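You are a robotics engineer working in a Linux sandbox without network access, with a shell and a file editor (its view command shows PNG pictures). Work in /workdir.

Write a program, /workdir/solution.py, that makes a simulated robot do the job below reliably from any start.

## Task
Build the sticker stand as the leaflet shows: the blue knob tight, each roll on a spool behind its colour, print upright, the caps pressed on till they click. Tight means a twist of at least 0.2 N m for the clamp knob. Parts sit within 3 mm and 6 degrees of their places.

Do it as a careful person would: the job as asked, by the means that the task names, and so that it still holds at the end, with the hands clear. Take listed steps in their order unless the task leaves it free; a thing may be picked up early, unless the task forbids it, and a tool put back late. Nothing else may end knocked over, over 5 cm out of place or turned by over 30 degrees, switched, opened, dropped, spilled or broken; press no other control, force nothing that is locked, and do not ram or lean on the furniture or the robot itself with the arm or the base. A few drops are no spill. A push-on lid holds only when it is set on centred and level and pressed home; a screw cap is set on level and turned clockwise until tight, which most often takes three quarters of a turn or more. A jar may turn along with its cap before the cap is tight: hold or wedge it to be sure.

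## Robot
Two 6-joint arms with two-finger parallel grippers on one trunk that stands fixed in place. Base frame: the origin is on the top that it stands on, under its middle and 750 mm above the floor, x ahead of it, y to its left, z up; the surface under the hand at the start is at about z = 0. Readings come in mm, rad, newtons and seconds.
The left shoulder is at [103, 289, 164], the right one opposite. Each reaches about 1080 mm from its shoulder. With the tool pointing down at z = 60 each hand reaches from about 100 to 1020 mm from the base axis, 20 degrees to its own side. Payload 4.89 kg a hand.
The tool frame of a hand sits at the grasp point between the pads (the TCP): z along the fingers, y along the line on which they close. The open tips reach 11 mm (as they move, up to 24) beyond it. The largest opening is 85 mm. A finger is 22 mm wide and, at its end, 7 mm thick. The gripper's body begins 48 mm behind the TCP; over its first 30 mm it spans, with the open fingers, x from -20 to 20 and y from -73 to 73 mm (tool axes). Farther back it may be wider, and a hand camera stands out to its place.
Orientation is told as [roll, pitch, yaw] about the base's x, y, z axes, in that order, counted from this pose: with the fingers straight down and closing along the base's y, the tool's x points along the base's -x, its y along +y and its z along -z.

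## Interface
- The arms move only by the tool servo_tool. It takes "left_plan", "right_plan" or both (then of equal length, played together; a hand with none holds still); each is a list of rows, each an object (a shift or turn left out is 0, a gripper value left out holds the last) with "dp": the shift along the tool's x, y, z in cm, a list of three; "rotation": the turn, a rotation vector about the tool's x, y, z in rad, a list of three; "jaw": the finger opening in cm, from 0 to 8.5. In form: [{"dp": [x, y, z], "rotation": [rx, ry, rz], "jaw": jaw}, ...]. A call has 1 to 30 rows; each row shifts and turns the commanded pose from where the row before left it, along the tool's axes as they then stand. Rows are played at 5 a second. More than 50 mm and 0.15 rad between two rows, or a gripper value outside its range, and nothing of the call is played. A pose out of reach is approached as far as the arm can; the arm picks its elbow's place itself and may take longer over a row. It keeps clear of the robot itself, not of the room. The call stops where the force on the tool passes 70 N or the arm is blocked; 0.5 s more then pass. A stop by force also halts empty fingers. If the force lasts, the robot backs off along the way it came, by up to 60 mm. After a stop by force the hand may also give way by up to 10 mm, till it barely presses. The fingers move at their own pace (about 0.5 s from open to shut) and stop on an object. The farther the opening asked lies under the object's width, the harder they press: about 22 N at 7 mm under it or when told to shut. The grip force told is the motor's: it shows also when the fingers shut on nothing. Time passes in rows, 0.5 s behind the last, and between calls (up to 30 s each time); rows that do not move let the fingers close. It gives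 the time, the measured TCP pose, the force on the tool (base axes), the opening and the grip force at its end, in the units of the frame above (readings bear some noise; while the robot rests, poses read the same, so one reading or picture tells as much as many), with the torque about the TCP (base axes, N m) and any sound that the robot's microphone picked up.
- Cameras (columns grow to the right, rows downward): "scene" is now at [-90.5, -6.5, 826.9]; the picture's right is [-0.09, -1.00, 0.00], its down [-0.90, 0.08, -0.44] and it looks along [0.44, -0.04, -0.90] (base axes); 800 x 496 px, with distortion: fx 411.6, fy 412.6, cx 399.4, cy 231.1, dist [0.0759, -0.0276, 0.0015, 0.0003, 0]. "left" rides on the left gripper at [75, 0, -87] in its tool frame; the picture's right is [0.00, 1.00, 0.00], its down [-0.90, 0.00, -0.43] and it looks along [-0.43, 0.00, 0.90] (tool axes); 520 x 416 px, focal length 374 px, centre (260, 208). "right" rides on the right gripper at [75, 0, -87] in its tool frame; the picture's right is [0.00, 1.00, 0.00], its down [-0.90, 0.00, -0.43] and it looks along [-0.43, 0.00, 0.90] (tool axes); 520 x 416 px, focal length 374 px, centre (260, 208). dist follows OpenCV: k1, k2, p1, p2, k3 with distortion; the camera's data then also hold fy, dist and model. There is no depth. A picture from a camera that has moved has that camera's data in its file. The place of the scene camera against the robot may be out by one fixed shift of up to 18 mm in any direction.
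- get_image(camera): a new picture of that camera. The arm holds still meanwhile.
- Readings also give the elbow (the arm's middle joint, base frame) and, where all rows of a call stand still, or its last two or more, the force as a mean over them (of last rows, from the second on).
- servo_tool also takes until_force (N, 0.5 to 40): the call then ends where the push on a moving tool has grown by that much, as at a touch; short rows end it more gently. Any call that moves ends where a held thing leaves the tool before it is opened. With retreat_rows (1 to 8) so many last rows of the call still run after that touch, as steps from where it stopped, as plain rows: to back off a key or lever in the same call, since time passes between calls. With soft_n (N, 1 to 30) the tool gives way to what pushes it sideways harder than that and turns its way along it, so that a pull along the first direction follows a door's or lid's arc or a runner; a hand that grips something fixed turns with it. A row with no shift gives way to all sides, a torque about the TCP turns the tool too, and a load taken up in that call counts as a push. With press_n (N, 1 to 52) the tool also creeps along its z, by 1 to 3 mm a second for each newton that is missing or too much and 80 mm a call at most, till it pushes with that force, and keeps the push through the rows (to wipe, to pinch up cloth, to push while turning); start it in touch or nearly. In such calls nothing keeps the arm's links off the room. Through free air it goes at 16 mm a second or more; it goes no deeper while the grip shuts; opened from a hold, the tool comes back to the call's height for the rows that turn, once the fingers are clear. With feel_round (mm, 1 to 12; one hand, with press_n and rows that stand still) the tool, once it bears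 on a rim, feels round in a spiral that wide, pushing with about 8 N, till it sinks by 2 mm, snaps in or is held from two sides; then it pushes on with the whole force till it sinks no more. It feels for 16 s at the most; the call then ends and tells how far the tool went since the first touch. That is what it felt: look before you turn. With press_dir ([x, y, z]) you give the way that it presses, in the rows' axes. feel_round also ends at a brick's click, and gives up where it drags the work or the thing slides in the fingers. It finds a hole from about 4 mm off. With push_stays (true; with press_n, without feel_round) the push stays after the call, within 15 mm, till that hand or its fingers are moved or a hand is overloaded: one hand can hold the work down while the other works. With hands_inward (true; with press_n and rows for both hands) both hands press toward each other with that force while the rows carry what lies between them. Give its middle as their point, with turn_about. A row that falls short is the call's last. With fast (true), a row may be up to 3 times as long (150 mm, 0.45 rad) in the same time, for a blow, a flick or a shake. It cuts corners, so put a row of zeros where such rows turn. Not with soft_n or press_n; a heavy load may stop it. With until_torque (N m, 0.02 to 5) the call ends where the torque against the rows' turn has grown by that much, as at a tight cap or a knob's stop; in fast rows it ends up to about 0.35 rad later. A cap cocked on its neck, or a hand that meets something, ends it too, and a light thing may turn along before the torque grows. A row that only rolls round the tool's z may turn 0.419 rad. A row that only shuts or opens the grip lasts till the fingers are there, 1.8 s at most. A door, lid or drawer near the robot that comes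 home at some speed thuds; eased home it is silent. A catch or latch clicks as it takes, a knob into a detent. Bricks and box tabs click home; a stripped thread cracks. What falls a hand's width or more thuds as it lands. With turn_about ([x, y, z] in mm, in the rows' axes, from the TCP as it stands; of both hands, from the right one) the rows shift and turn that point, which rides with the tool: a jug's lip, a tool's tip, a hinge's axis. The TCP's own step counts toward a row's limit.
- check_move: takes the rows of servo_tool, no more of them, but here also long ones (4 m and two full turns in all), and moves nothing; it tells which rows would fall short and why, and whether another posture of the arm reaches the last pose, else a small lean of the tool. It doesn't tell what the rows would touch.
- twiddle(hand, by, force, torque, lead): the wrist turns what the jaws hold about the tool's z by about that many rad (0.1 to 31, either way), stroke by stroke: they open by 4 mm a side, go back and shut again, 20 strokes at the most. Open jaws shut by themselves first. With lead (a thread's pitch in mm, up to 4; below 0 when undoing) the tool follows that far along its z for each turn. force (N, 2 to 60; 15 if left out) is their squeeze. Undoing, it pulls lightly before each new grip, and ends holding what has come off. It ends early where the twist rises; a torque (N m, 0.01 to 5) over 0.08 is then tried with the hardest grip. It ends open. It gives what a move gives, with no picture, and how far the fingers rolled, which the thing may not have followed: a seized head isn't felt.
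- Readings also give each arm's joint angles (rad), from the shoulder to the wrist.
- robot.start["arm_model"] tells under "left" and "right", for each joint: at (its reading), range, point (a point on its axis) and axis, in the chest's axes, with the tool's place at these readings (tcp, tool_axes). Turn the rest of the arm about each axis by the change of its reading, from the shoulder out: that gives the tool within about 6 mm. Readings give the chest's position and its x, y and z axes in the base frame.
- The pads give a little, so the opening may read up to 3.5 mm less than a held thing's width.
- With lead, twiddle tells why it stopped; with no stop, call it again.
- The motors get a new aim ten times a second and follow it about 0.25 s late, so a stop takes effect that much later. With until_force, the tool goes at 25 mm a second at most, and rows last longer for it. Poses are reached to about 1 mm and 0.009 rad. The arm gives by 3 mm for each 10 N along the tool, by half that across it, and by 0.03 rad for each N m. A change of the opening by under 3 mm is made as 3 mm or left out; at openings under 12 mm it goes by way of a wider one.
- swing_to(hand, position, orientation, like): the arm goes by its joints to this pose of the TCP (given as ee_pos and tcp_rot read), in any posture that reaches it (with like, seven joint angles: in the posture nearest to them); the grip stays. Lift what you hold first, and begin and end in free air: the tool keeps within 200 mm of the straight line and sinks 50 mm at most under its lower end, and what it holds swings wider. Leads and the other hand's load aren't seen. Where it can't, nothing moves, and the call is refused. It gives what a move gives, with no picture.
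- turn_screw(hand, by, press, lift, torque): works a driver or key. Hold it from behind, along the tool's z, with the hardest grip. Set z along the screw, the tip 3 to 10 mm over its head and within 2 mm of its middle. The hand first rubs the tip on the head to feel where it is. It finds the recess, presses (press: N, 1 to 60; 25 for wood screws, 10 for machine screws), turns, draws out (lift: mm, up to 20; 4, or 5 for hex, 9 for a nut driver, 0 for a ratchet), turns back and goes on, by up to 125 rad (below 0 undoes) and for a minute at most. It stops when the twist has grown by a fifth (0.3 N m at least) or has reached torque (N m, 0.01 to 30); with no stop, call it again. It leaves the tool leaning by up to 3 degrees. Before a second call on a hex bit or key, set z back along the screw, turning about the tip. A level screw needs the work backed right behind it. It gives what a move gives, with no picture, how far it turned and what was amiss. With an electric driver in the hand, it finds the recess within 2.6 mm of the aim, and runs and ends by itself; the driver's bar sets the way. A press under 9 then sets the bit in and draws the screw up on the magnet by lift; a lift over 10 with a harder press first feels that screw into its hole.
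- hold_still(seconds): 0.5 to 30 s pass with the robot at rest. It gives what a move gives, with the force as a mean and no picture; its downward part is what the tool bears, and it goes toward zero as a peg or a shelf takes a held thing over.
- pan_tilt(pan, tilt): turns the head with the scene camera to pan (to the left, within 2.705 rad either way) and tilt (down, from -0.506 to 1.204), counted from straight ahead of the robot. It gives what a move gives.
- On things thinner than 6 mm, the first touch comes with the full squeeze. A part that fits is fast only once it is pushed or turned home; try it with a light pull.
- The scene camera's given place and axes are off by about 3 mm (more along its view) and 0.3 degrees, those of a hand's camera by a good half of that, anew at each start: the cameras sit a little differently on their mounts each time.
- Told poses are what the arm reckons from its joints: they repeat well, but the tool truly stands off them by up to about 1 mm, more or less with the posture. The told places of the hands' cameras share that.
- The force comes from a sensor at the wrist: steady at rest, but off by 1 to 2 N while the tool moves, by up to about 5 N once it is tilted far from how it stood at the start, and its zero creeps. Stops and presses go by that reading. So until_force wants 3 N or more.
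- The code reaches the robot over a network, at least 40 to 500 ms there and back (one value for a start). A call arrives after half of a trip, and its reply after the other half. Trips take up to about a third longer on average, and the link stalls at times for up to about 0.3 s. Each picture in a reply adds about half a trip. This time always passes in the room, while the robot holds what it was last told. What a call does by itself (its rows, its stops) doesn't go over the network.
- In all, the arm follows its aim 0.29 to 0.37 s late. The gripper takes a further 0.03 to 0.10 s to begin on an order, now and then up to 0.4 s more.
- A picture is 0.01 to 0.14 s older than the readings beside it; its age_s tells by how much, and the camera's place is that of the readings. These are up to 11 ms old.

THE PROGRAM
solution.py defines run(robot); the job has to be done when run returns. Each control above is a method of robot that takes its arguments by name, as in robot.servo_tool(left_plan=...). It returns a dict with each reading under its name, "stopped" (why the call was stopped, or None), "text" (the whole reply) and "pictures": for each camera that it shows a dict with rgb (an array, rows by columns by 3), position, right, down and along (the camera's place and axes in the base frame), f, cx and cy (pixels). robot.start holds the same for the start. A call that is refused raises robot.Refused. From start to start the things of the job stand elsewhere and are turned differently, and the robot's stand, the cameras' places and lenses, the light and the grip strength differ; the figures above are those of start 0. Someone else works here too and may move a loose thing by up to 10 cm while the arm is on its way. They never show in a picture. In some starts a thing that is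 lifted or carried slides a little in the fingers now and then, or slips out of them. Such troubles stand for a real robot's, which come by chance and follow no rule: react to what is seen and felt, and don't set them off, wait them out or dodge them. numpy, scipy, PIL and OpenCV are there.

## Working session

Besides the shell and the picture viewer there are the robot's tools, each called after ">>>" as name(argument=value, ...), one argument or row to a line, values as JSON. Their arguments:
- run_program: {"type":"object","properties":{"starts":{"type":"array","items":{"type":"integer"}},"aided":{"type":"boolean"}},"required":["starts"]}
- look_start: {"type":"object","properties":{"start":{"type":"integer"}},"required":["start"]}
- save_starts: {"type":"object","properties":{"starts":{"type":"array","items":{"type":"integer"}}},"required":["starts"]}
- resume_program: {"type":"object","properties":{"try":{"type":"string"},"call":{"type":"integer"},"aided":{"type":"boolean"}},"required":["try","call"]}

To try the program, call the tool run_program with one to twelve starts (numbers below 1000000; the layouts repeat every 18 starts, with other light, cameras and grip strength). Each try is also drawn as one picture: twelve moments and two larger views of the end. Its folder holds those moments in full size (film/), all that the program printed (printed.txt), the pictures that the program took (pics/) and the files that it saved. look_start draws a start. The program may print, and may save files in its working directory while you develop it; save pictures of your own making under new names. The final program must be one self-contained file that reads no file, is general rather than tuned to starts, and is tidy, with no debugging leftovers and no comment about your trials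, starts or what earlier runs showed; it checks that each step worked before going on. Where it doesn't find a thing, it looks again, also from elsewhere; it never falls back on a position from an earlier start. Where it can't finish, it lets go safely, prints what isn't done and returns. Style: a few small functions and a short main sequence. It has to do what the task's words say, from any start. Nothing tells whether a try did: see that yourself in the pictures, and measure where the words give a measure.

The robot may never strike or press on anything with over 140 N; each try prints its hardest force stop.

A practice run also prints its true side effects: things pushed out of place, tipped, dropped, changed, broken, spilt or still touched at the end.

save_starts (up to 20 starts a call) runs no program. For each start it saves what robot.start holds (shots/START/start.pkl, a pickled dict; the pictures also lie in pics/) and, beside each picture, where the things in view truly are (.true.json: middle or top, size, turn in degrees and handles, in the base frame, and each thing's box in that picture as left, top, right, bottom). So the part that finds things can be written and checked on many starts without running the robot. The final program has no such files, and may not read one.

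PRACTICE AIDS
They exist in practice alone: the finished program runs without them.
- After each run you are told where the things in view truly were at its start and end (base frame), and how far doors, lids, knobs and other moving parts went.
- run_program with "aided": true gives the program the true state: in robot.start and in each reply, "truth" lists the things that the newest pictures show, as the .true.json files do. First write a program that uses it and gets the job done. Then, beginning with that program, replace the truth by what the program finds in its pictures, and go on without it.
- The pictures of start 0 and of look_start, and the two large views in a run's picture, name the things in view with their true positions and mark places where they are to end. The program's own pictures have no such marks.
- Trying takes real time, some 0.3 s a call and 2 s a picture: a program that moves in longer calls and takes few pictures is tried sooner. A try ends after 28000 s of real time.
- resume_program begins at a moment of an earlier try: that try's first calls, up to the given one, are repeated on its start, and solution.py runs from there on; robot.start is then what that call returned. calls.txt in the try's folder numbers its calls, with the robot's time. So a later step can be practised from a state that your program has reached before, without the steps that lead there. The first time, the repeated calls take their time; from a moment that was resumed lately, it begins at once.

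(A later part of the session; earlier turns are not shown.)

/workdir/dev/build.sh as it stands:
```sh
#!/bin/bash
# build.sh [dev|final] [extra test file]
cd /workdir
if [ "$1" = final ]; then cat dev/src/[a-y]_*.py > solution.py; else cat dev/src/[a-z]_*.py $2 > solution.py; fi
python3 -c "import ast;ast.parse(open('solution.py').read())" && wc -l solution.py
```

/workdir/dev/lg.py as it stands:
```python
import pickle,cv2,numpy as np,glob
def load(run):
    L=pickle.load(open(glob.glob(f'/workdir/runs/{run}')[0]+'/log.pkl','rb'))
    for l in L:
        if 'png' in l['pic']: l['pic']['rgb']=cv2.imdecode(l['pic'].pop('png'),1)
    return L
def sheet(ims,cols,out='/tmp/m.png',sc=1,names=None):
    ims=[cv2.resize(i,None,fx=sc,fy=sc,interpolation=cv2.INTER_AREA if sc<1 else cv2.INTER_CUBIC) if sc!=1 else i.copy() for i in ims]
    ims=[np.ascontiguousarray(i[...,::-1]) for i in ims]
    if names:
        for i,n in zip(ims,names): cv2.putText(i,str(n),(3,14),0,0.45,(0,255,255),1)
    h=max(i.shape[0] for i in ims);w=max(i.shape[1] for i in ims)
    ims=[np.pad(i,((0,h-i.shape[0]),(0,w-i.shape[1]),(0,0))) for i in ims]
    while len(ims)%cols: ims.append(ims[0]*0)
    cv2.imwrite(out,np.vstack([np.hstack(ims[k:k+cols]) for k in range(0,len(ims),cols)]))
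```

```bash
cd /workdir/dev/src; cat a_geometry.py b_things.py c_seeing.py
```

```text
"""Builds the sticker stand: guide bar, clamp knob, three spools, three rolls, three caps.

Lengths are in mm and angles in rad. A place is a 4x4 frame in the base frame; that of a part has its origin in the
middle of its foot and z along its bore. A pose of a hand is (x, y, z, roll, lean, yaw), all angles zero with the
fingers straight down. Things are found by fitting their edges to the pictures of the hand's camera.
"""
from collections import namedtuple
from contextlib import suppress
from itertools import combinations, product

import cv2
import numpy as np
from scipy.ndimage import map_coordinates
from scipy.optimize import least_squares
from scipy.spatial import cKDTree
from scipy.spatial.transform import Rotation

DOWN = np.diag([-1., 1., -1.])
UP = np.array([0., 0., 1.])


class Setback(Exception):
    """A step went wrong and may be tried again."""


# ---------------------------------------------------------------- geometry

def turn(vector):
    return Rotation.from_rotvec(vector).as_matrix()


def turn_of(matrix):
    return Rotation.from_matrix(matrix).as_rotvec()


def frame(position=(0, 0, 0), axes=np.eye(3)):
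    matrix = np.eye(4)
    matrix[:3, :3], matrix[:3, 3] = axes, position
    return matrix


def inverse(place):
    return frame(-place[:3, 3] @ place[:3, :3], place[:3, :3].T)


def apply(place, points):
    return np.asarray(points, float) @ place[:3, :3].T + place[:3, 3]


def nudged(place, change):
    return frame(place[:3, 3] + change[:3], turn(change[3:]) @ place[:3, :3])


def apart(place, other):
    """The level distance between two places."""
    return np.linalg.norm(place[:2, 3] - other[:2, 3])


def tilt_of(place):
    return np.arccos(np.clip(place[2, 2], -1, 1))


def upright(place):
    """The place with its tilt taken out."""
    return frame(place[:3, 3], turn(np.arctan2(place[1, 0] - place[0, 1], place[0, 0] + place[1, 1]) * UP))


def raised(place, height):
    return frame(height * UP) @ place


def tool_frame(pose):
    return frame(pose[:3], turn(pose[5] * UP) @ turn([pose[3], pose[4], 0]) @ DOWN)


def grid(*spans):
    return np.stack(np.meshgrid(*spans), -1).reshape(-1, len(spans))


# ---------------------------------------------------------------- what the things look like

def segment(start, end, spacing=4):
    """Points along an edge, each followed by the edge's direction there."""
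    start, way = np.array(start, float), np.subtract(end, start)
    length = np.linalg.norm(way)
    count = max(2, int(length / spacing))
    points = start + np.outer((np.arange(count) + 0.5) / count, way)
    return np.hstack([points, np.tile(way / length, (count, 1))])


def ring(radius, z, y=0):
    angle = np.linspace(0, 2 * np.pi, int(12 + 1.2 * radius), endpoint=False)
    cos, sin = np.cos(angle), np.sin(angle)
    return np.column_stack([radius * cos, y + radius * sin, z + 0 * cos, -sin, cos, 0 * cos])


def rectangle(x, y, z, half_x, half_y):
    corners = [(x + i * half_x, y + j * half_y, z) for i, j in ((1, 1), (-1, 1), (-1, -1), (1, -1), (1, 1))]
    return np.vstack([segment(a, b) for a, b in zip(corners, corners[1:])])


class Shape:
    """Sharp edges on a body of upright drums (y, radius, low, high) and a block (half x, half y, height)."""

    def __init__(self, edges, drums=(), block=(0, 0, 0)):
        self.edges, self.drums, self.block = np.vstack(edges), drums, block
        points = grid(np.r_[-40:41:4], np.r_[-144:145:4], np.r_[2:53:4])
        self.body = points[self.contains(points, 1.5)]

    def contains(self, points, margin=-0.4):
        x, y, z = np.moveaxis(points, -1, 0)
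        half_x, half_y, height = self.block
        inside = (abs(x) < half_x + margin) & (abs(y) < half_y + margin) & (z > -margin) & (z < height + margin)
        for middle, radius, low, high in self.drums:
            inside |= (np.hypot(x, y - middle) < radius + margin) & (z > low - margin) & (z < high + margin)
        return inside

    def outline(self, eye):
        """The sharp edges and the drums' sides that can be seen from this point."""
        edges = [self.edges]
        for (middle, radius, low, high), side in product(self.drums, (-1, 1)):
            distance = np.hypot(eye[0], eye[1] - middle)
            if high - low > 6 and distance > 1.5 * radius:
                angle = np.arctan2(eye[1] - middle, eye[0]) + side * np.arccos(radius / distance)
                x, y = radius * np.cos(angle), middle + radius * np.sin(angle)
                edges.append(segment((x, y, low), (x, y, high)))
        edges = np.vstack(edges)
        rays = eye - edges[:, :3]
        rays /= np.linalg.norm(rays, axis=1, keepdims=True)
        return edges[~self.contains(edges[:, None, :3] + rays[:, None] * np.r_[1:8, 8:70:2][:, None]).any(1)]


def tip_length(opening):
    return np.interp(opening, [22, 32, 56, 85], [24, 23.4, 19.8, 10.9])


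PAD_EDGES = [((-11, 42.55, -25), (-11, 42.55, 6)), ((-7, 42.55, 11.26), (8, 42.55, 11.26)),
             ((11, 43.96, -25), (11, 43.96, 9)), ((11, 49.05, -25), (11, 49.05, 9)),
             ((11, 44.5, -26.3), (11, 48.5, -26.3)), ((11, 43, 11.25), (11, 48, 11.25))]
OPEN_FINGERS = Shape([segment(*np.multiply(edge, (1, side, 1)), 1.5) for edge in PAD_EDGES for side in (-1, 1)])

# The stand's frame lies on the table under its middle, with x from the labels toward the spindles.
LANES, HOLES, POSTS = (-100, 0, 100), (-95, 0, 95), (-135, -53, 53, 135)
LABEL_X, SPINDLE_X, STUD_X = -22, 35, -55
BOARD_TOP, STAND_TOP, STUD_TIP, SPINDLE_TIP = 8, 20, 42, 83
LABELS = Shape([rectangle(LABEL_X, y, STAND_TOP + 0.3, 10, 35) for y in LANES])
PLATE = grid(np.r_[-80:81:8], np.r_[-160:161:8], [STAND_TOP])
PINS = np.vstack([grid([SPINDLE_X], LANES, np.r_[SPINDLE_TIP:20:-6]), grid([STUD_X], HOLES, np.r_[STUD_TIP:20:-6])])
RAIL = grid([105, 115], np.r_[-440:441:8], np.r_[14:39:8])
BOARD_EDGE = rectangle(-25, 0, BOARD_TOP, 140, 440)[:, :3]
LEAFLET = grid([128], np.r_[-210:211:10], np.r_[0:266:10]) @ [[1, 0, 0], [0, 1, 0], [0.73, 0, 1]]

# size: the radius of its coloured patch; width: between the jaws; opening: of the jaws as they come;
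# grip: the height of the TCP over its foot; yaw: of the hand as it sets the part on.
Part = namedtuple('Part', 'name shape colour size width opening grip yaw')
BAR_SHAPE = Shape([rectangle(0, 0, 12, 11, 145), *(ring(3.4, 12, y) for y in HOLES), *(ring(3.5, 52, y) for y in POSTS)],
                  [(y, 4, 12, 52) for y in POSTS], (11, 145, 12))
KNOB_SHAPE = Shape([ring(14.7, 18), ring(15.65, 16.85), ring(15.65, 5.2), ring(3.3, 17.5), ring(10, 0)],
                   [(0, 10, 0, 5), (0, 15.6, 5, 17.3)])
SPOOL_SHAPE = Shape([ring(38.05, 2.3), ring(10, 47), ring(12, 45), ring(4.4, 46)],
                    [(0, 37.5, 0.5, 2.8), (0, 12, 2, 45.5)])
ROLL_SHAPE = Shape([ring(27.8, 0.6), ring(27.8, 39.45), *(ring(r, z) for r in (12.5, 14.5) for z in (0, 40))],
                   [(0, 28, 0.4, 39.5)])
CAP_SHAPE = Shape([ring(20, 0.9), ring(8.95, 21), ring(10.75, 18.8)], [(0, 19.5, 0, 1.5), (0, 10.9, 1, 19.3)])
BAR = Part('guide bar', BAR_SHAPE, 'white', 9, 22, 46, 27, np.pi / 2)
KNOB = Part('clamp knob', KNOB_SHAPE, 'blue', 16, 31.5, 54, 28, np.pi / 2)
SPOOL = Part('spool', SPOOL_SHAPE, 'white', 34, 24, 50, 42, 0)
ROLLS = [Part(colour + ' roll', ROLL_SHAPE, colour, 28, 56, 82, 34, 0) for colour in ('red', 'yellow', 'green')]
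CAP = Part('cap', CAP_SHAPE, 'black', 18, 21.5, 44, 27, 0)

# seat: where the part's foot ends, in the stand's frame; tip: the top of the pin that it goes on;
# lowered: the height down to which its foot goes without a twist or a push.
Step = namedtuple('Step', 'part seat tip lowered')
Thing = namedtuple('Thing', 'part place')


# ---------------------------------------------------------------- seeing

class View:
    """One picture of a hand's camera, with the places of that camera and of the tool."""

    def __init__(self, picture, tool, mount, opening):
        self.tool, self.camera, self.opening = tool, tool @ mount, opening
        self.focal, self.centre = picture['f'], np.array([picture['cx'], picture['cy']]) - 0.5
        self.rgb = cv2.GaussianBlur(picture['rgb'].astype(np.float32), (0, 0), 0.8)
        self.last = np.array(self.rgb.shape[1::-1]) - 1
        slope = cv2.Sobel(self.rgb, -1, 1, 0) + 1j * cv2.Sobel(self.rgb, -1, 0, 1)
        energy = (abs(slope) ** 2).sum(2)
        self.grain = np.sqrt(np.median(energy)) / 8
        self.slopes = (slope ** 2).sum(2) / (energy + 8 * np.median(energy) + 200)
        red, green, blue = logs = np.log(np.moveaxis(self.rgb, -1, 0) + 8)
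        tints = {'red': (red - np.maximum(green, blue)) * 1.2, 'yellow': (np.minimum(red, green) - blue) * 0.8,
                 'green': (green - np.maximum(red, blue)) * 2.5, 'blue': (blue - np.maximum(red, green)) * 1.8,
                 'white': logs.min(0) - np.median(logs.min(0)), 'black': np.median(logs.max(0)) + 0.4 - logs.max(0)}
        self.tints = {colour: np.clip(tint, 0, 1) for colour, tint in tints.items()}

    def project(self, points):
        local = apply(inverse(self.camera), points)
        return local[..., :2] / np.maximum(local[..., 2:], 1) * self.focal + self.centre

    def on_plane(self, pixels, z):
        flat = (np.asarray(pixels, float) - self.centre) / self.focal
        rays = np.concatenate([flat, np.ones_like(flat[..., :1])], -1) @ self.camera[:3, :3].T
        return self.camera[:3, 3] + rays * (z - self.camera[2, 3]) / rays[..., 2:]

    def at(self, image, points):
        pixels = np.clip(np.rint(self.project(points)).astype(int), 0, self.last)
        return image[pixels[..., 1], pixels[..., 0]]

    def shows(self, points):
        """Which points are in the picture and not behind a finger."""
        pixels = self.project(points)
        clear = ((pixels > 4) & (pixels < self.last - 4)).all(-1)
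        eye, local = apply(inverse(self.tool), self.camera[:3, 3]), apply(inverse(self.tool), points)
        for x in (12, 0, -12):
            share = (eye[0] - x) / np.maximum(eye[0] - local[..., 0], 1e-6)
            crossing = eye + share[..., None] * (local - eye)
            aside, behind = abs(crossing[..., 1]) - self.opening / 2, tip_length(self.opening) + 1.5 - crossing[..., 2]
            clear &= ~((share < 1) & (behind > 0) & (aside > -1) & (aside < 11 + 0.8 * behind))
        return clear

    def outline(self, shape, place):
        """The shape's edge points that are in sight, in its own frame, and their normals in the picture."""
        edges = shape.outline(apply(inverse(place), self.camera[:3, 3]))
        edges = edges[self.shows(apply(place, edges[:, :3]))]
        points, ahead = edges[:, :3], edges[:, :3] + 0.1 * edges[:, 3:]
        along = (self.project(apply(place, ahead)) - self.project(apply(place, points))) @ [1, 1j]
        return points, 1j * along / (abs(along) + 1e-9)

    def scores(self, shape, place, shifts=np.zeros((1, 3))):
        """For each shift of the place, the share of the outline that lies on edges of the picture."""
        points, normals = self.outline(shape, place)
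        slopes = self.at(self.slopes, apply(place, points) + shifts[:, None])
        return (slopes @ normals.conj() ** 2).real / max(len(points), 50)

    def edges(self, shape, place, reach):
        """Outline points, the picture's edge points within so many pixels of them, and the normals."""
        points, normals = self.outline(shape, place)
        normals = np.column_stack([normals.real, normals.imag])
        steps = np.arange(-reach - 2, reach + 2.01, 0.25)
        line = self.project(apply(place, points))[:, None] + normals[:, None] * steps[:, None]
        colours = np.stack([map_coordinates(plane, line.T, order=1, mode='nearest').T for plane in self.rgb.T], -1)
        contrast, steps, line = np.linalg.norm(colours[:, 4:] - colours[:, :-4], axis=-1), steps[2:-2], line[:, 2:-2]
        peaks = contrast * (contrast >= np.roll(contrast, 1, 1)) * (contrast > np.roll(contrast, -1, 1))
        best = (np.sqrt(peaks) * (abs(steps) <= reach) * np.exp(-0.5 * (steps / reach) ** 2)).argmax(1)
        strength = peaks[np.arange(len(best)), best] * (abs(steps[best]) <= reach)
        weight = np.clip(contrast - 0.7 * strength[:, None], 0, None) * (abs(steps - steps[best, None]) < 1.3) + 1e-9
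        found = (line * weight[..., None]).sum(1) / weight.sum(1)[:, None]
        good = strength > 2 + 2 * self.grain
        return points[good], found[good], normals[good]

    def search(self, shape, place, reach):
        """The score and place of the best shift within this reach along x, y and z."""
        step = 1.5 * np.linalg.norm(place[:3, 3] - self.camera[:3, 3]) / self.focal
        shifts = step * grid(*(np.arange(-int(r / step), int(r / step) + 1) for r in reach))
        scores = self.scores(shape, place, shifts)
        return scores.max(), frame(shifts[scores.argmax()]) @ place

    def refine(self, shape, place, tilt, yaw):
        """The score and place of the best fit nearby; tilt and yaw are how unsure its angles are."""
        spread, guess = np.array([3, 3, 3, tilt, tilt, yaw]), np.zeros(6)
        for reach in (3, 2, 1.5):
            points, found, normals = self.edges(shape, nudged(place, guess * spread), reach)

            def misses(trial):
                errors = ((self.project(apply(nudged(place, trial * spread), points)) - found) * normals).sum(1)
                return np.r_[np.sign(errors) * np.sqrt(np.log1p((3 * errors / reach) ** 2)), trial]

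            guess = least_squares(misses, guess, max_nfev=30).x
        place = nudged(place, guess * spread)
        return self.scores(shape, place)[0], place

    def fit(self, shape, place, reach, tilt=0.002, yaw=0.002):
        return self.refine(shape, self.search(shape, place, reach)[1], tilt, yaw)

    def blobs(self, colour, size):
        """The pixels where a patch of this colour and radius stands out, seen from above."""
        sigma, tint = 0.6 * size * self.focal / self.camera[2, 3], self.tints[colour]
        patch = cv2.GaussianBlur(tint, (0, 0), sigma)
        lift = patch - cv2.GaussianBlur(tint, (0, 0), 2.5 * sigma)
        peaks = (lift == cv2.dilate(lift, np.ones((int(2 * sigma) | 1,) * 2))) & (lift > 0.06) & (patch > 0.25)
        return np.argwhere(peaks)[:, ::-1]
```

```bash
cd /workdir/dev/src; cat d_finding.py e_arm.py
```

```text
def level_place(start, end, z):
    """The place midway between two points whose y runs from one to the other."""
    x, y = (end - start)[:2]
    return frame([*(start + end)[:2] / 2, z], turn(np.arctan2(-x, y) * UP))


def find_stand(view):
    """The stand's place and the rolls that its labels ask for, from right to left, or None."""
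    patches = []
    for roll in ROLLS:
        mask = cv2.morphologyEx(np.uint8(view.tints[roll.colour] > 0.45), cv2.MORPH_CLOSE, np.ones((5, 5)))
        _, _, boxes, middles = cv2.connectedComponentsWithStats(mask)
        patches.append([(view.on_plane(middle, STAND_TOP), roll)
                        for box, middle in zip(boxes[1:], middles[1:]) if 400 < box[4] < 2500])
    for three in product(*patches):
        (right, middle, left), rolls = zip(*sorted(three, key=lambda patch: patch[0][1]))
        if abs(np.linalg.norm(left - right) - 200) < 25 and np.linalg.norm((left + right) / 2 - middle) < 15:
            score, place = view.fit(LABELS, level_place(right, left, 0) @ frame([-LABEL_X, 0, 0]), (6, 12, 0), yaw=0.03)
            if score > 0.6:
                return upright(place), rolls


def has_colour(view, part, place):
    """Whether the part's own colour, and no other, shows on its body."""
    radius, z = (8, 12) if part is BAR else max((drum[1] - 4, drum[3]) for drum in part.shape.drums)
    points = apply(place, ring(radius, z)[:, :3] * [1, 16 if part is BAR else 1, 1])
    points = points[view.shows(points)]
    tints = {colour: np.median(view.at(tint, points)) if len(points) else 0 for colour, tint in view.tints.items()}
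    return tints[part.colour] >= max(0.42, tints['red'], tints['yellow'], tints['green'], tints['blue'])


def guesses(view, part):
    """Rough places where the part may stand: its coloured patch or, for the bar, its two outer holes."""
    if part is not BAR:
        return [frame([*view.on_plane(pixel, BOARD_TOP + part.grip / 2)[:2], BOARD_TOP])
                for pixel in view.blobs(part.colour, part.size)]
    bright = cv2.medianBlur(np.uint8(255 * view.tints['white']), 15) > 50
    holes = [view.on_plane(pixel, STAND_TOP) for pixel in view.blobs('black', 3.4) if bright[pixel[1], pixel[0]]]
    return [level_place(a, b, BOARD_TOP) for a, b in combinations(holes, 2) if abs(np.linalg.norm(a - b) - 190) < 12
            and min(np.linalg.norm((a + b) / 2 - hole) for hole in holes) < 6]


def follow(view, part, place, reach, tilts=(), least=0.47):
    """The part's place if it is seen near this one, or None; tilts are turns of it that are worth a try."""
    yaw = 0.05 if part is BAR or tilt_of(place) > 0.3 else 0.002
    trials = [nudged(place, np.r_[0, 0, 0, tilt]) for tilt in (np.zeros(3), *tilts)]
    score, place = max((view.fit(part.shape, trial, reach, 0.08, yaw) for trial in trials), key=lambda fit: fit[0])
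    level_score, level = view.refine(part.shape, upright(place), 1e-6, yaw)
    if tilt_of(place) < 0.03 or tilt_of(place) < 0.3 and level_score > score - 0.04:
        score, place = level_score, level
    return place if score > least + (0.08 if part is BAR else 0) else None


def tilts_about(place):
    """Small turns either way about the x and y axes of a place."""
    return 0.11 * np.vstack([place[:3, :2].T, -place[:3, :2].T])


def likeness(view, part, place):
    """How like the part's silhouette a patch of its colour is near this place, and the place shifted on to that patch."""
    rims = [view.project(apply(place, np.vstack([ring(radius, low), ring(radius, high)])[:, :3]))
            for _, radius, low, high in part.shape.drums]
    middle, half = view.project(apply(place, part.shape.body.mean(0))), int(1.5 * part.size + 8)
    mask = np.zeros((2 * half + 1, 2 * half + 1), np.float32)
    for rim in rims:
        cv2.fillConvexPoly(mask, cv2.convexHull(np.int32(np.rint(rim - middle + half))), 1)
    patch = cv2.getRectSubPix(view.tints[part.colour], (2 * half + 31, 2 * half + 31), tuple(middle))
    _, match, _, best = cv2.minMaxLoc(cv2.matchTemplate(patch, mask, cv2.TM_CCOEFF_NORMED))
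    start, end = view.on_plane([middle, middle + best - 15], apply(place, part.shape.body.mean(0))[2])
    return match, frame(end - start) @ place


def toppled_guesses(view, part):
    """Places that suit the silhouettes of parts which do not stand on their foot."""
    headings = np.linspace(0, 2 * np.pi, 24, endpoint=False)
    turns = [turn(heading * UP) @ turn([0, tilt, 0]) for tilt in (0.5, 1.05, np.pi / 2, 2.05) for heading in headings]
    for pixel in view.blobs(part.colour, 0.8 * part.size):
        matches = []
        for axes in [*turns, DOWN]:
            body = part.shape.body @ axes.T
            middle = view.on_plane(pixel, BOARD_TOP + 4 + body[:, 2].mean() - body[:, 2].min())
            matches.append(likeness(view, part, frame(middle - body.mean(0), axes)))
        yield from (place for match, place in sorted(matches, key=lambda match: -match[0])[:8] if match > 0.6)


def find_parts(view, toppled=None):
    """All standing parts in a picture from above, and the toppled ones of one kind; at one spot the best fit counts."""
    found = [Thing(BAR, follow(view, BAR, guess, (5, 5, 6), tilts_about(guess))) for guess in guesses(view, BAR)]
    found += [Thing(part, follow(view, part, guess, (14, 14, 0)))
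              for part in (KNOB, SPOOL, *ROLLS, CAP) for guess in guesses(view, part)]
    if toppled not in (None, BAR):
        found += [Thing(toppled, follow(view, toppled, guess, (3, 3, 0))) for guess in toppled_guesses(view, toppled)]
    found = [thing for thing in found if thing.place is not None and has_colour(view, *thing)]
    found.sort(key=lambda thing: -view.scores(thing.part.shape, thing.place)[0])
    return [thing for rank, thing in enumerate(found) if not any(overlap(thing, other) for other in found[:rank])]


def overlap(thing, other):
    """Whether two things lie at one spot."""
    middles = [apply(place, part.shape.body.mean(0))[:2] for part, place in (thing, other)]
    return np.linalg.norm(middles[0] - middles[1]) < 22


# ---------------------------------------------------------------- moving

def rows(start, goal, step, swing=0.13):
    """Rows for servo_tool along the straight line between two poses."""
    change = goal - start
    count = int(np.ceil(max(np.linalg.norm(change[:3]) / step, np.linalg.norm(change[3:]) / swing, 1)))
    tools = [tool_frame(pose) for pose in np.linspace(start, goal, count + 1)]
    moves = [inverse(before) @ after for before, after in zip(tools, tools[1:])]
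    return [{'dp': (move[:3, 3] / 10).tolist(), 'rotation': turn_of(move[:3, :3]).tolist()} for move in moves]


def camera_frame(picture):
    axes = np.transpose([picture['right'], picture['down'], picture['along']])
    return frame(picture['position'], Rotation.from_matrix(axes).as_matrix())


class Arm:
    """One arm: pose is where it is read to be, aim where it was sent, held the Thing in its jaws, in tool axes."""

    def __init__(self, robot, side):
        self.robot, self.side, self.sign = robot, side, 1 if side == 'left' else -1
        self.held, self.held_width, self.opening, self.heard = None, 0, 85, ''
        self.read(robot.start)
        self.aim = self.pose
        self.told_mount = self.mount = inverse(tool_frame(self.pose)) @ camera_frame(robot.start['pictures'][side])

    def pose_of(self, tool):
        """The pose of a tool frame, with its yaw within the wrist's range."""
        axes, middle = frame(axes=tool[:3, :3] @ DOWN), -0.75 * self.sign
        level = upright(axes)
        yaw = (np.arctan2(level[1, 0], level[0, 0]) - middle + np.pi) % (2 * np.pi) - np.pi + middle
        return np.array([*tool[:3, 3], *turn_of((inverse(level) @ axes)[:3, :3])[:2], yaw])

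    def read(self, reply):
        axes = Rotation.from_euler('xyz', reply[self.side + '_tcp_rot']).as_matrix() @ DOWN
        self.pose = self.pose_of(frame(reply[self.side + '_ee_pos'], axes))
        self.push, self.width = reply[self.side + '_ft_force'][2], reply[self.side + '_width']
        self.heard += str(reply.get('heard'))
        return reply

    def near(self, goal):
        return np.linalg.norm((self.pose - goal)[:3]) < 3 and np.linalg.norm((self.pose - goal)[3:]) < 0.03

    def play(self, plan, **options):
        """Plays the rows and tells whether they were stopped."""
        for first in range(0, len(plan), 30):
            reply = self.read(self.robot.servo_tool(**{self.side + '_plan': plan[first:first + 30]}, **options))
            if self.held and ('left the tool' in reply['text'] or self.width < self.held_width - 4):
                self.held, self.aim = None, self.pose
                raise Setback('it slipped out of the fingers')
            if reply['stopped'] or 'out of reach' in reply['text']:
                break
        return bool(reply['stopped'])

    def go(self, goal, step=40):
        for _ in range(3):
            stopped = self.play(rows(self.aim, goal, step))
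            if self.near(goal) and not stopped:
                self.aim = goal + 0.3 * (self.pose - goal)
                return
            self.aim = self.pose
            if stopped:
                break
        raise Setback('the arm did not get to its aim')

    def probe(self, goal, step=5):
        """Goes gently toward the goal and tells whether it touched something on the way."""
        start, way = self.aim, goal - self.aim
        touched = self.play(rows(start, goal, step), until_force=6)
        self.aim = start + way * (way[:3] @ (self.pose - start)[:3] / (way[:3] @ way[:3]) if touched else 1)
        if not self.near(self.aim):
            self.aim = self.pose
        return touched

    def press(self, force, **options):
        """Pushes along the fingers, then takes the push off."""
        self.play([{}] * 10, press_n=force, **options)
        for _ in range(4):
            if self.push > 5:
                self.play([{'dp': [0, 0, -0.03 * self.push]}])
        self.aim = self.pose

    def jaw(self, opening):
        if opening:
            self.held, self.opening = None, opening
        self.play([{'jaw': opening / 10}])

    def reaches(self, *goals):
        plan = [row for start, goal in zip([self.aim, *goals], goals) for row in rows(start, goal, 150, 0.7)]
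        return 'every row' in self.robot.check_move(**{self.side + '_plan': plan})['text']

    def backed_off(self, pose):
        """The pose back along the fingers at which they are clear over everything on the table."""
        along = tool_frame(pose)[:3, 2]
        return pose - np.r_[along, 0, 0, 0] * np.clip((pose[2] - 135) / along[2], 0, 130)

    def look(self):
        picture = self.robot.get_image(camera=self.side)['pictures'][self.side]
        return View(picture, camera_frame(picture) @ inverse(self.told_mount), self.mount, self.width)

    def calibrate(self):
        """Finds how the camera sits on the hand from where it sees the wide open fingers."""
        view = self.look()
        view.opening = np.inf
        score, tool = view.fit(OPEN_FINGERS, view.tool, (6, 5, 8))
        if score > 0.5:
            self.mount = inverse(tool) @ view.camera

    def go_over(self, x, y):
        """Brings the camera over this spot, looking straight down; tells whether the arm can."""
        for yaw in np.array([0, 0.8, -0.8, 1.6, -1.6]) * self.sign:
            pose = np.array([x + 30 * np.cos(yaw), y + 30 * np.sin(yaw), 280, 0, 0.445, yaw])
            if self.reaches(pose):
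                self.go(pose)
                return True
        return False

    def go_aside(self, parked):
        """Goes to its own side: high and out of the other arm's way, or low and ready for work."""
        self.go(np.array([370, self.sign * 170, 350, 0, 0, 0]))
        if parked:
            self.go(np.array([270, self.sign * 115, 670, 0, 0, 0]))


# ---------------------------------------------------------------- choosing grips

# place: of the part, turned about its bore to suit; tool: the tool's frame in that place; width: between the jaws.
Grip = namedtuple('Grip', 'place tool width opening')
LEAN_LIMITS = (-0.5, 1.05)


def room_for(tool, opening, obstacles):
    """About how far the hand, with its camera and wrist, stays from these points."""
    x, y, z = apply(inverse(tool), obstacles).T
    behind = tip_length(opening) - z
    half_y = np.interp(behind, [0, 37, 60], [opening / 2 + 7, opening / 2 + 18, 73])
    front, back = np.interp(-z, [40, 60], [11, 100]), np.interp(-z, [40, 48, 78, 130], [11, 20, 38, 60])
    return np.max([x - front, -x - back, abs(y) - half_y, -behind], 0).min(initial=np.inf)


def slant_of(held):
    """The lean of the hand at which a part held like this stands upright."""
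    return np.arctan2(held[0, 2], -held[2, 2])


def straight_grips(part, place):
    """Grips along the bore, fit for setting the part on."""
    tool = tool_frame([0, 0, part.grip, 0, 0, part.yaw])
    for spin in np.linspace(0, 2 * np.pi, 2 if part is BAR else 16, endpoint=False):
        if tilt_of(place) < 0.5:
            yield Grip(place @ frame(axes=turn(spin * UP)), tool, part.width, part.opening)


def slanted_grips(part, place):
    """Grips across a drum with the finger tips, fit for standing the part up somewhere else."""
    body = apply(place, part.shape.body)
    ground = apply(place, part.shape.edges[:, :3])[:, 2].min()
    yaws = np.linspace(0, 2 * np.pi, 2 if abs(place[2, 2]) < 0.95 else 16, endpoint=False)
    yaws += np.arctan2(place[1, 2], place[0, 2])
    for (y, radius, low, high), yaw, lean in product(part.shape.drums, yaws, (-0.5, -0.25, 0, 0.25, 0.5)):
        pinch, width = apply(place, [0, y, (low + high) / 2]), 2 * radius
        depth = min(10, (pinch[2] - ground - 3 - 11 * abs(np.sin(lean))) / np.cos(lean))
        tool = tool_frame([*pinch, 0, lean, yaw]) @ frame([0, 0, depth - tip_length(width)])
        wider = body[abs(apply(inverse(tool), body)[:, 1]) > radius + 2]
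        if depth > 4 and room_for(tool, width, wider) > 0:
            yield Grip(place, inverse(place) @ tool, width, min(85, width + 22))
```

```bash
cd /workdir/dev/src; cat f_job.py z_hook.py
```

```text
# ---------------------------------------------------------------- the job

LOOKOUTS = [(270, 0), (270, 270), (270, -270), (170, 150), (170, -150), (340, 380), (340, -380), (170, 380), (170, -380)]


class Bench:
    """The two arms, the one at work, and what is known of the stand and of the loose and fitted parts."""

    def __init__(self, robot):
        self.robot, self.arm, self.idle_arm = robot, Arm(robot, 'left'), Arm(robot, 'right')
        self.stand, self.rolls, self.loose, self.fitted = None, None, [], []

    def change_arms(self):
        """Parks the arm at work and brings in the other."""
        self.arm.go_aside(parked=True)
        self.arm, self.idle_arm = self.idle_arm, self.arm
        self.arm.go_aside(parked=False)
        self.arm.jaw(85)
        if self.arm.go_over(*LOOKOUTS[0]):
            self.arm.calibrate()

    def seat(self, step):
        return self.stand @ frame(step.seat)

    def fitted_things(self):
        return [Thing(step.part, self.seat(step)) for step in self.fitted]

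    def obstacles(self, but=None):
        """Points all over everything on the table, but for one thing."""
        things = [thing for thing in self.loose if not (but and overlap(thing, but))] + self.fitted_things()
        return np.vstack([apply(self.stand, np.vstack([PLATE, PINS, RAIL, BOARD_EDGE, LEAFLET])),
                          *(apply(place, part.shape.body) for part, place in things)])

    def is_loose(self, thing):
        """Tells a loose part from a fitted one and from the drawings on the leaflet."""
        x, y, _ = apply(inverse(self.stand), thing.place[:3, 3])
        return (x < 110 or abs(y) > 230) and not any(overlap(thing, other) for other in self.fitted_things())

    def find_stand(self):
        for spot in LOOKOUTS:
            found = self.arm.go_over(*spot) and find_stand(self.arm.look())
            if found:
                self.stand, self.rolls = found
                return
        raise Setback('the stand is not to be seen')

    def survey(self, spot, toppled=None):
        """Looks down on this spot, notes the loose parts there and returns them."""
        if not self.arm.go_over(*spot):
            return []
        view = self.arm.look()
        seen = [thing for thing in find_parts(view, toppled) if self.is_loose(thing)]
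        hidden = [thing for thing in self.loose if not view.shows(apply(thing.place, thing.part.shape.body)).all()]
        self.loose = seen + [thing for thing in hidden if not any(overlap(thing, other) for other in seen)]
        return seen

    def locate(self, step, lost_at=None):
        """The place of a loose part for this step, just seen; of several, the one nearest to the seat."""
        def places(things):
            return sorted((place for part, place in things if part is step.part), key=lambda p: apart(p, self.seat(step)))

        spots = ([] if lost_at is None else [lost_at]) + [place[:2, 3] for place in places(self.loose)]
        for spot in [*(np.clip(spot, (200, -330), (340, 330)) for spot in spots), *LOOKOUTS]:
            for place in places(self.survey(spot, None if lost_at is None else step.part)):
                return place
        raise Setback('it is not to be seen')

    def look_at_stand(self):
        """A picture from close by, with the stand measured anew in it."""
        view = self.arm.look()
        score, stand = view.fit(LABELS, self.stand, (8, 8, 3), yaw=0.02)
        if score < 0.45:
            raise Setback('the stand is not where it was')
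        self.stand = upright(stand)
        return view

    def look_at_seat(self, step):
        """The place of the part on this step's pin, or None if none is on it."""
        self.arm.go(np.r_[self.seat(step)[:2, 3], 150, 0, 0, step.part.yaw])
        view = self.look_at_stand()
        place = follow(view, step.part, raised(self.seat(step), 4), (3, 3, 10))
        if place is not None and apart(place, self.seat(step)) < 3 and has_colour(view, step.part, place):
            return place

    def choose_grip(self, part, place):
        """The best grip that has room and is within reach, or None."""
        obstacles = self.obstacles(but=Thing(part, place))
        obstacles = obstacles[obstacles[:, 2] > apply(place, part.shape.edges[:, :3])[:, 2].min() + 3]
        for grips in (straight_grips, slanted_grips):
            choices = []
            for grip in grips(part, place):
                tool, slant = grip.place @ grip.tool, slant_of(inverse(grip.tool))
                pose, room = self.arm.pose_of(tool), room_for(tool, grip.opening, obstacles)
                awkward = 0.3 * abs(pose[5] - part.yaw) + abs(slant) + 5 * abs(slant - np.clip(slant, *LEAN_LIMITS))
                if room > 1:
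                    choices.append((awkward - 0.12 * min(room, 12), pose, grip))
            for _, pose, grip in sorted(choices, key=lambda choice: choice[0])[:40]:
                if self.arm.reaches(self.arm.backed_off(pose), pose):
                    return grip

    def approach(self, part, place):
        """Brings the hand in line with the best grip and returns that."""
        grip = self.choose_grip(part, place)
        if not grip:
            raise Setback('there is no way to grip it')
        self.arm.go(self.arm.backed_off(self.arm.pose_of(grip.place @ grip.tool)))
        return grip

    def see(self, view, part, place, reach, tilts=()):
        place = follow(view, part, place, reach, tilts, least=0.38)
        if place is None:
            raise Setback('it is not where it was')
        return place

    def pick(self, part, place):
        """Grips the part, looking at it again from over it and once more with the fingers round it."""
        arm = self.arm
        place = self.approach(part, place).place
        grip = self.approach(part, self.see(arm.look(), part, place, (8, 8, 12), tilts_about(place)))
        arm.jaw(grip.opening)
        if arm.probe(arm.pose_of(grip.place @ grip.tool), step=10):
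            raise Setback('the fingers met something')
        place = self.see(arm.look(), part, grip.place, (3, 3, 3))
        arm.jaw(0)
        if abs(arm.width - grip.width) > 3.5:
            raise Setback('the fingers missed it')
        held = inverse(tool_frame(arm.pose)) @ place
        held[1, 3] = inverse(grip.tool)[1, 3]
        arm.held, arm.held_width = Thing(part, held), arm.width
        self.loose = [thing for thing in self.loose if not overlap(thing, Thing(part, place))]

    def see_held(self, view):
        """The place of the held part in this picture; it may have slid in the fingers."""
        part, held = self.arm.held
        place = self.see(view, part, view.tool @ held, (5, 5, 6), tilts_about(view.tool))
        self.arm.held = Thing(part, inverse(view.tool) @ place)
        return place

    def pose_for(self, place):
        """The pose that brings the held part to this place."""
        return self.arm.pose_of(place @ inverse(self.arm.held.place))

    def carry(self, goal, height):
        """Up to this height, across, and down to the goal."""
        self.arm.go(np.r_[self.arm.aim[:2], height, self.arm.aim[3:]], 25)
        self.arm.go(np.r_[goal[:2], height, goal[3:]], 25)
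        self.arm.go(goal, 15)

    def clear_height(self, goal):
        """The height of the hand at which the held part passes over all that is on the way to the goal."""
        (part, held), obstacles = self.arm.held, self.obstacles()
        height = max(self.arm.aim[2] + 15, goal[2])
        for pose in np.linspace(self.arm.aim, goal, 30):
            place = tool_frame(pose) @ held
            beneath = part.shape.contains(apply(inverse(upright(place)), obstacles) * [1, 1, 0], 24)
            height = max(height, obstacles[beneath, 2].max(initial=0) + 12 + pose[2] - place[2, 3])
        return height

    def lower(self, step):
        """Lowers the held part on its pin, feeling round for it if need be; tells whether it is seen to be down."""
        for feel in (False, False, True, False):
            if feel:
                self.arm.press(12, feel_round=3)
            else:
                depth = (tool_frame(self.arm.pose) @ self.arm.held.place - self.seat(step))[2, 3] + 4
                self.arm.probe(self.arm.aim - [0, 0, depth, 0, 0, 0], step=max(2, depth / 15))
            if (self.see_held(self.arm.look()) - self.stand)[2, 3] < step.lowered:
                return True
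        return False

    def set_on(self, step):
        """Brings the held part over its pin, lines it up with the stand in one picture and lowers it."""
        over = step.tip + 6 - step.seat[2]
        self.check_grip()
        goal = self.pose_for(raised(self.seat(step), over))
        self.carry(goal, self.clear_height(goal))
        for _ in range(3):
            self.see_held(self.look_at_stand())
            self.check_grip()
            self.arm.go(self.pose_for(raised(self.seat(step), over - 3)))
            if self.lower(step):
                return
            self.arm.go(self.arm.aim + [0, 0, self.pose_for(raised(self.seat(step), over))[2] - self.arm.aim[2], 0, 0, 0], 15)
        raise Setback('it does not go on')

    def check_grip(self):
        part, held = self.arm.held
        if tilt_of(frame(axes=DOWN) @ held) > (0.2 if part is BAR else 0.07):
            raise Setback('it has to be stood up and gripped anew')

    def tighten(self, step):
        """Turns the knob clockwise until the twist has risen well above what counts as tight."""
        arm, lowest = self.arm, self.seat(step)[2, 3] + KNOB.grip
        arm.held = None
        for _ in range(7):
            reply = arm.read(self.robot.twiddle(hand=arm.side, by=30, force=20, torque=0.35, lead=1.0))
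            arm.aim = arm.pose
            if 'torque asked' in reply['text']:
                return
            if arm.width < 20:
                break
            arm.go(np.r_[arm.aim[:2], max(arm.aim[2], lowest), 0, 0, arm.aim[5]])
        raise Setback('it does not get tight')

    def click(self):
        """Presses the cap until it is heard to snap on."""
        for force in (45, 52):
            self.arm.press(force)
            if 'snap' in self.arm.heard:
                return
        raise Setback('it does not click')

    def put_down(self):
        """Stands the held part on a free spot of the board, as upright as the hand can lean."""
        arm, (part, held), obstacles = self.arm, self.arm.held, self.obstacles()
        lean, nearest = np.clip(slant_of(held), *LEAN_LIMITS), cKDTree(obstacles[:, :2])
        choices = []
        for x, y, yaw in grid(np.r_[-120:61:45], np.r_[-300:301:50], np.r_[0:8] * np.pi / 4):
            tool = tool_frame([0, 0, 0, 0, lean, yaw])
            edges = apply(tool @ held, part.shape.edges[:, :3])
            shift = apply(self.stand, [x, y, BOARD_TOP]) - [*edges.mean(0)[:2], edges[:, 2].min()]
            room = min(nearest.query((edges + shift)[:, :2])[0].min(),
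                       room_for(frame(shift) @ tool, arm.opening, obstacles[obstacles[:, 2] > BOARD_TOP + 3]))
            pose = arm.pose_of(frame(shift) @ tool)
            choices.append((np.linalg.norm((pose - arm.aim) * [1, 1, 0, 0, 0, 30]) - 20 * min(room, 30), room, pose))
        for _, room, pose in sorted(choices, key=lambda choice: choice[0])[:60]:
            if room > 5 and arm.reaches(np.r_[arm.aim[:2], 160, arm.aim[3:]], np.r_[pose[:2], 160, pose[3:]], pose):
                self.carry(pose + [0, 0, 25, 0, 0, 0], 160)
                arm.probe(pose - [0, 0, 12, 0, 0, 0], step=4)
                return
        raise Setback('there is no spot to put it down')

    def let_go(self):
        """Opens as far as the fingers were when they came, draws back along them and opens wide."""
        self.arm.jaw(self.arm.opening)
        self.arm.go(self.arm.backed_off(self.arm.aim))
        self.arm.jaw(85)

    def fit(self, step, lost_at=None):
        """One go at a step; lost_at is where the hand was when the go before it failed."""
        part, seated = step.part, None
        if lost_at is not None:
            self.find_stand()
            seated = self.look_at_seat(step)
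        place = self.locate(step, lost_at) if seated is None else seated
        if place[1, 3] * self.arm.sign > 170 or not self.choose_grip(part, place):
            self.change_arms()
            place = self.locate(step, lost_at) if seated is None else seated
        if seated is None:
            self.arm.heard = ''
        self.pick(part, place)
        if seated is None or not self.lower(step):
            self.set_on(step)
        if part is KNOB:
            self.tighten(step)
        if part is CAP:
            self.click()
        self.let_go()
        place = self.look_at_seat(step)
        if place is None or abs((place - self.seat(step))[2, 3]) > 4 or tilt_of(place) > 0.06:
            raise Setback('it does not sit right')
        self.fitted.append(step)

    def do(self, step):
        """Does a step, starting it anew after each setback."""
        lost_at = None
        for _ in range(8):
            try:
                return self.fit(step, lost_at)
            except Setback as trouble:
                print(f'{step.part.name}: {trouble}')
                lost_at = self.free_hand()
        raise Setback(f'the {step.part.name} could not be fitted')

    def free_hand(self):
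        """Puts down what is held and gets clear; returns where the hand let go."""
        with suppress(Setback):
            if self.arm.held:
                self.put_down()
        if self.arm.held:
            self.arm.probe(np.r_[self.arm.aim[:2], 10, self.arm.aim[3:]])
        spot = self.arm.pose[:2]
        self.let_go()
        return spot


def leaflet_steps(rolls):
    return [Step(BAR, (STUD_X, 0, 20), STUD_TIP, 22), Step(KNOB, (STUD_X, 0, 32), STUD_TIP, 39.5),
            *(Step(SPOOL, (SPINDLE_X, y, 23), SPINDLE_TIP, 25) for y in LANES),
            *(Step(roll, (SPINDLE_X, y, 27), SPINDLE_TIP, 29.5) for roll, y in zip(rolls[::-1], LANES[::-1])),
            *(Step(CAP, (SPINDLE_X, y, 71), SPINDLE_TIP, 80) for y in LANES[::-1])]


def run(robot):
    bench = Bench(robot)
    try:
        bench.change_arms()
        bench.find_stand()
        for spot in LOOKOUTS[:3]:
            bench.survey(spot)
        for step in leaflet_steps(bench.rolls):
            bench.do(step)
        print('The sticker stand is built.')
    except Setback as trouble:
        print(f'Not finished: {trouble}.')


# ================= dev hook
import pickle as _pk, time as _time
np.set_printoptions(precision=2,suppress=True,linewidth=200)
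_TXT=open('log.txt','w'); _LOG=[]
def _log(*a): print(*a,file=_TXT,flush=True)
def _pl(p): return None if p is None else f'{p[:3,3]} tilt {np.degrees(tilt_of(p)):.1f} yaw {np.degrees(np.arctan2(p[1,0],p[0,0])):.1f}'
_read=Arm.read
def _r(s,reply):
    _read(s,reply); s.reply=reply
    if 'fingers rolled' in reply.get('text',''): _show('twiddle')(None,s)
    return reply
Arm.read=_r
def _wrap(cls,name,after):
    f=getattr(cls,name) if cls else globals()[name]
    def g(*a,**k):
        out='RAISED'
        try: out=f(*a,**k); return out
        finally: after(out,*a,**k)
    setattr(cls,name,g) if cls else globals().__setitem__(name,g)
def _show(what):
    def after(out,s,*a,**k):
        r=s.reply
        extra=' | '.join(l for l in r['text'].split('\n') if not l.startswith(('clock','left_','right_','chest','head pan','right joints','left joints')))[:230]
        _log(f"[{r['clock']}]",s.side[0],what,*a,*k.items(),'=',out,'->',s.pose,'f',r[s.side+'_ft_force'],'w',s.width,extra)
    return after
for _n in ('go','probe','press','jaw'): _wrap(Arm,_n,_show(_n))
_wrap(Arm,'reaches',lambda out,s,*g: out is True or _log('  unreachable',g[-1]))
_wrap(Arm,'calibrate',lambda out,s: _log('  mount',(inverse(s.told_mount)@s.mount)[:3,3]))
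_look=Arm.look
def _lk(s):
    get=s.robot.get_image; keep={}
    class R:
        def get_image(self,**k): keep['r']=get(**k); return keep['r']
    rob=s.robot; s.robot=R()
    try: v=_look(s)
    finally: s.robot=rob
    pic=dict(keep['r']['pictures'][s.side]); pic['png']=cv2.imencode('.png',pic.pop('rgb'))[1]
    import sys; tag=' '.join(sys._getframe(i).f_code.co_name for i in (1,2))
    _LOG.append(dict(tag=tag,side=s.side,pic=pic,truth=keep['r'].get('truth'),pose=s.pose.copy(),w=s.width,told=s.told_mount,mount=s.mount,i=len(_LOG)))
    _log('look',len(_LOG)-1,tag); return v
Arm.look=_lk
_follow=follow
def follow(view,part,place,reach,*a,**k):
    p=_follow(view,part,place,reach,*a,**k); places=[place]
    import sys
    if sys._getframe(1).f_code.co_name not in('find_parts','<listcomp>','<genexpr>'):
        q=p if p is not None else view.fit(part.shape,places[0],reach,0.08)[1]
        _log('  follow',part.name,'OK' if p is not None else 'LOST',_pl(q),'d',(q-places[0])[:3,3],f'score {view.scores(part.shape,q)[0]:.2f}')
    return p
_wrap(Bench,'survey',lambda out,s,*a,**k: _log('  survey',np.array(a[0]),' '.join(f'{t.part.name[:5]}{t.place[:3,3].round().astype(int)}'+(f't{np.degrees(tilt_of(t.place)):.0f}' if tilt_of(t.place)>.01 else '') for t in s.loose)))
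_wrap(Bench,'look_at_stand',lambda out,s: _log('  stand',_pl(s.stand),'RAISED' if isinstance(out,str) else f'score {out.scores(LABELS,s.stand)[0]:.2f}'))
_wrap(Bench,'fit',lambda out,s,step,*a: _log('== FIT',step.part.name,step.seat,out))
_print=print
def print(*a,**k):
    _print(*a,**k)
    if 'file' not in k: _log('PRINT',*a)
_run=run
def run(robot):
    if 'right' not in robot.start.get('pictures',{}) or 'left' not in robot.start.get('pictures',{}):
        robot.start['pictures']={s:robot.get_image(camera=s)['pictures'][s] for s in ('left','right')}
    try: (globals().get('_test') or _run)(robot)
    finally: _pk.dump(_LOG,open('log.pkl','wb'))
def _bench(robot,done,side):
    b=Bench(robot)
    if b.arm.side!=side: b.arm,b.idle_arm=b.idle_arm,b.arm
    b.let_go()
    if b.idle_arm.pose[2]<600: b.idle_arm.go_aside(True)
    b.arm.go_over(270,0); b.arm.calibrate(); b.find_stand()
    steps=leaflet_steps(b.rolls); b.fitted=steps[:done]
    for spot in LOOKOUTS[:3]: b.survey(spot)
    return b,steps
```

```bash
cd /workdir; dev/build.sh dev; cat dev/lg.sh; cat dev/show.py; cat dev/ot.py
```

```text
933 solution.py
#!/bin/bash
# lg.sh run [from-pattern] [n]
f=$(ls -d /workdir/runs/$1*)/log.txt
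sed -E 's/ +/ /g; s/\[ /[/g; s/ \]/]/g; s/ = None//; s/stopped in row ([0-9]+) \(\w+ hand\): (.{0,40}).*/STOP \2/; s/_lk //' $f | sed -n "/${2:-.}/,\$p" | grep -v -E "${4:-^$}" | cut -c1-190 | head -${3:-50}
"""show.py run i j k ... : sheet of logged pictures"""
from ot import *
L=pickle.load(open(glob.glob(f'/workdir/runs/{sys.argv[1]}')[0]+'/log.pkl','rb'))
idx=[int(a) for a in sys.argv[2:]]
sheet([(255*(cv2.imdecode(L[i]['pic']['png'],1)[::-1,::-1]/255.)**0.75).astype(np.uint8) for i in idx],min(3,len(idx)),names=[f"{i} {L[i]['tag'][4:]}" for i in idx])
"""offline test helpers for the src/ pieces"""
import glob,pickle,time,collections,sys
import numpy as np, cv2
_src=''.join(open(f).read() for f in sorted(glob.glob('/workdir/dev/src/[a-y]_*.py')))
exec(compile(_src,'solution','exec'))
sys.path.insert(0,'/workdir/dev')
from lg import sheet
np.set_printoptions(precision=2,suppress=True,linewidth=200)
def cached(): return pickle.load(open('/workdir/dev/cache.pkl','rb'))
def camf(p): return frame(p['position'],Rotation.from_matrix(np.transpose([p['right'],p['down'],p['along']])).as_matrix())
def V(l):
    pic=dict(l['pic'],rgb=cv2.imdecode(l['pic']['png'],1)); v=View(pic,camf(pic)@inverse(l['told']),l['mount'],l['w']); v.raw=pic['rgb']; return v
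def part_of(name):
    for p,n in ((BAR,'guide bar'),(KNOB,'knob'),(SPOOL,'spool'),(ROLLS[0],'red'),(ROLLS[1],'yellow'),(ROLLS[2],'green'),(CAP,'cap')):
        if n in name: return p
def true_place(t):
    c=t['centre']; bar='guide bar' in t['name']
    if 'base' in t['name']: return frame([c[0],c[1],0],turn([0,0,np.radians(t['yaw']+90)]))
    return frame([c[0],c[1],c[2]-26 if bar else t['foot_top_z'][0]],turn([0,0,np.radians(t['yaw']+90) if bar else 0]))
def true_stand(l):
    b=[t for t in l['truth'] if 'base' in t['name']]
    return true_place(b[0]) if b else None
def closest(l,k):
    c=[t for t in l['truth'] if part_of(t['name']) and k in part_of(t['name']).name]
    return min(c,key=lambda t:np.linalg.norm(np.array(t['centre'])-l['pose'][:3])) if c else None
def overlay(v,shape,place,half=None,gamma=0.6,size=400):
    P,_=v.outline(shape,place); uv=v.project(apply(place,P))
    if not len(uv): uv=v.project(place[None,:3,3]); half=half or 60
    c=(uv.max(0)+uv.min(0))/2; half=half or int((uv.max(0)-uv.min(0)).max()/2+8); sc=size/2/half
    x0,y0=c-half
    M=np.array([[sc,0,-x0*sc],[0,sc,-y0*sc]])
    im=cv2.warpAffine(v.raw,M,(size,size),flags=cv2.INTER_CUBIC); im=(255*(im/255.)**gamma).astype(np.uint8)
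    for q in uv@M[:,:2].T+M[:,2]: cv2.circle(im,(int(round(q[0])),int(round(q[1]))),1,(255,0,255),-1)
    return im[::-1,::-1]
```

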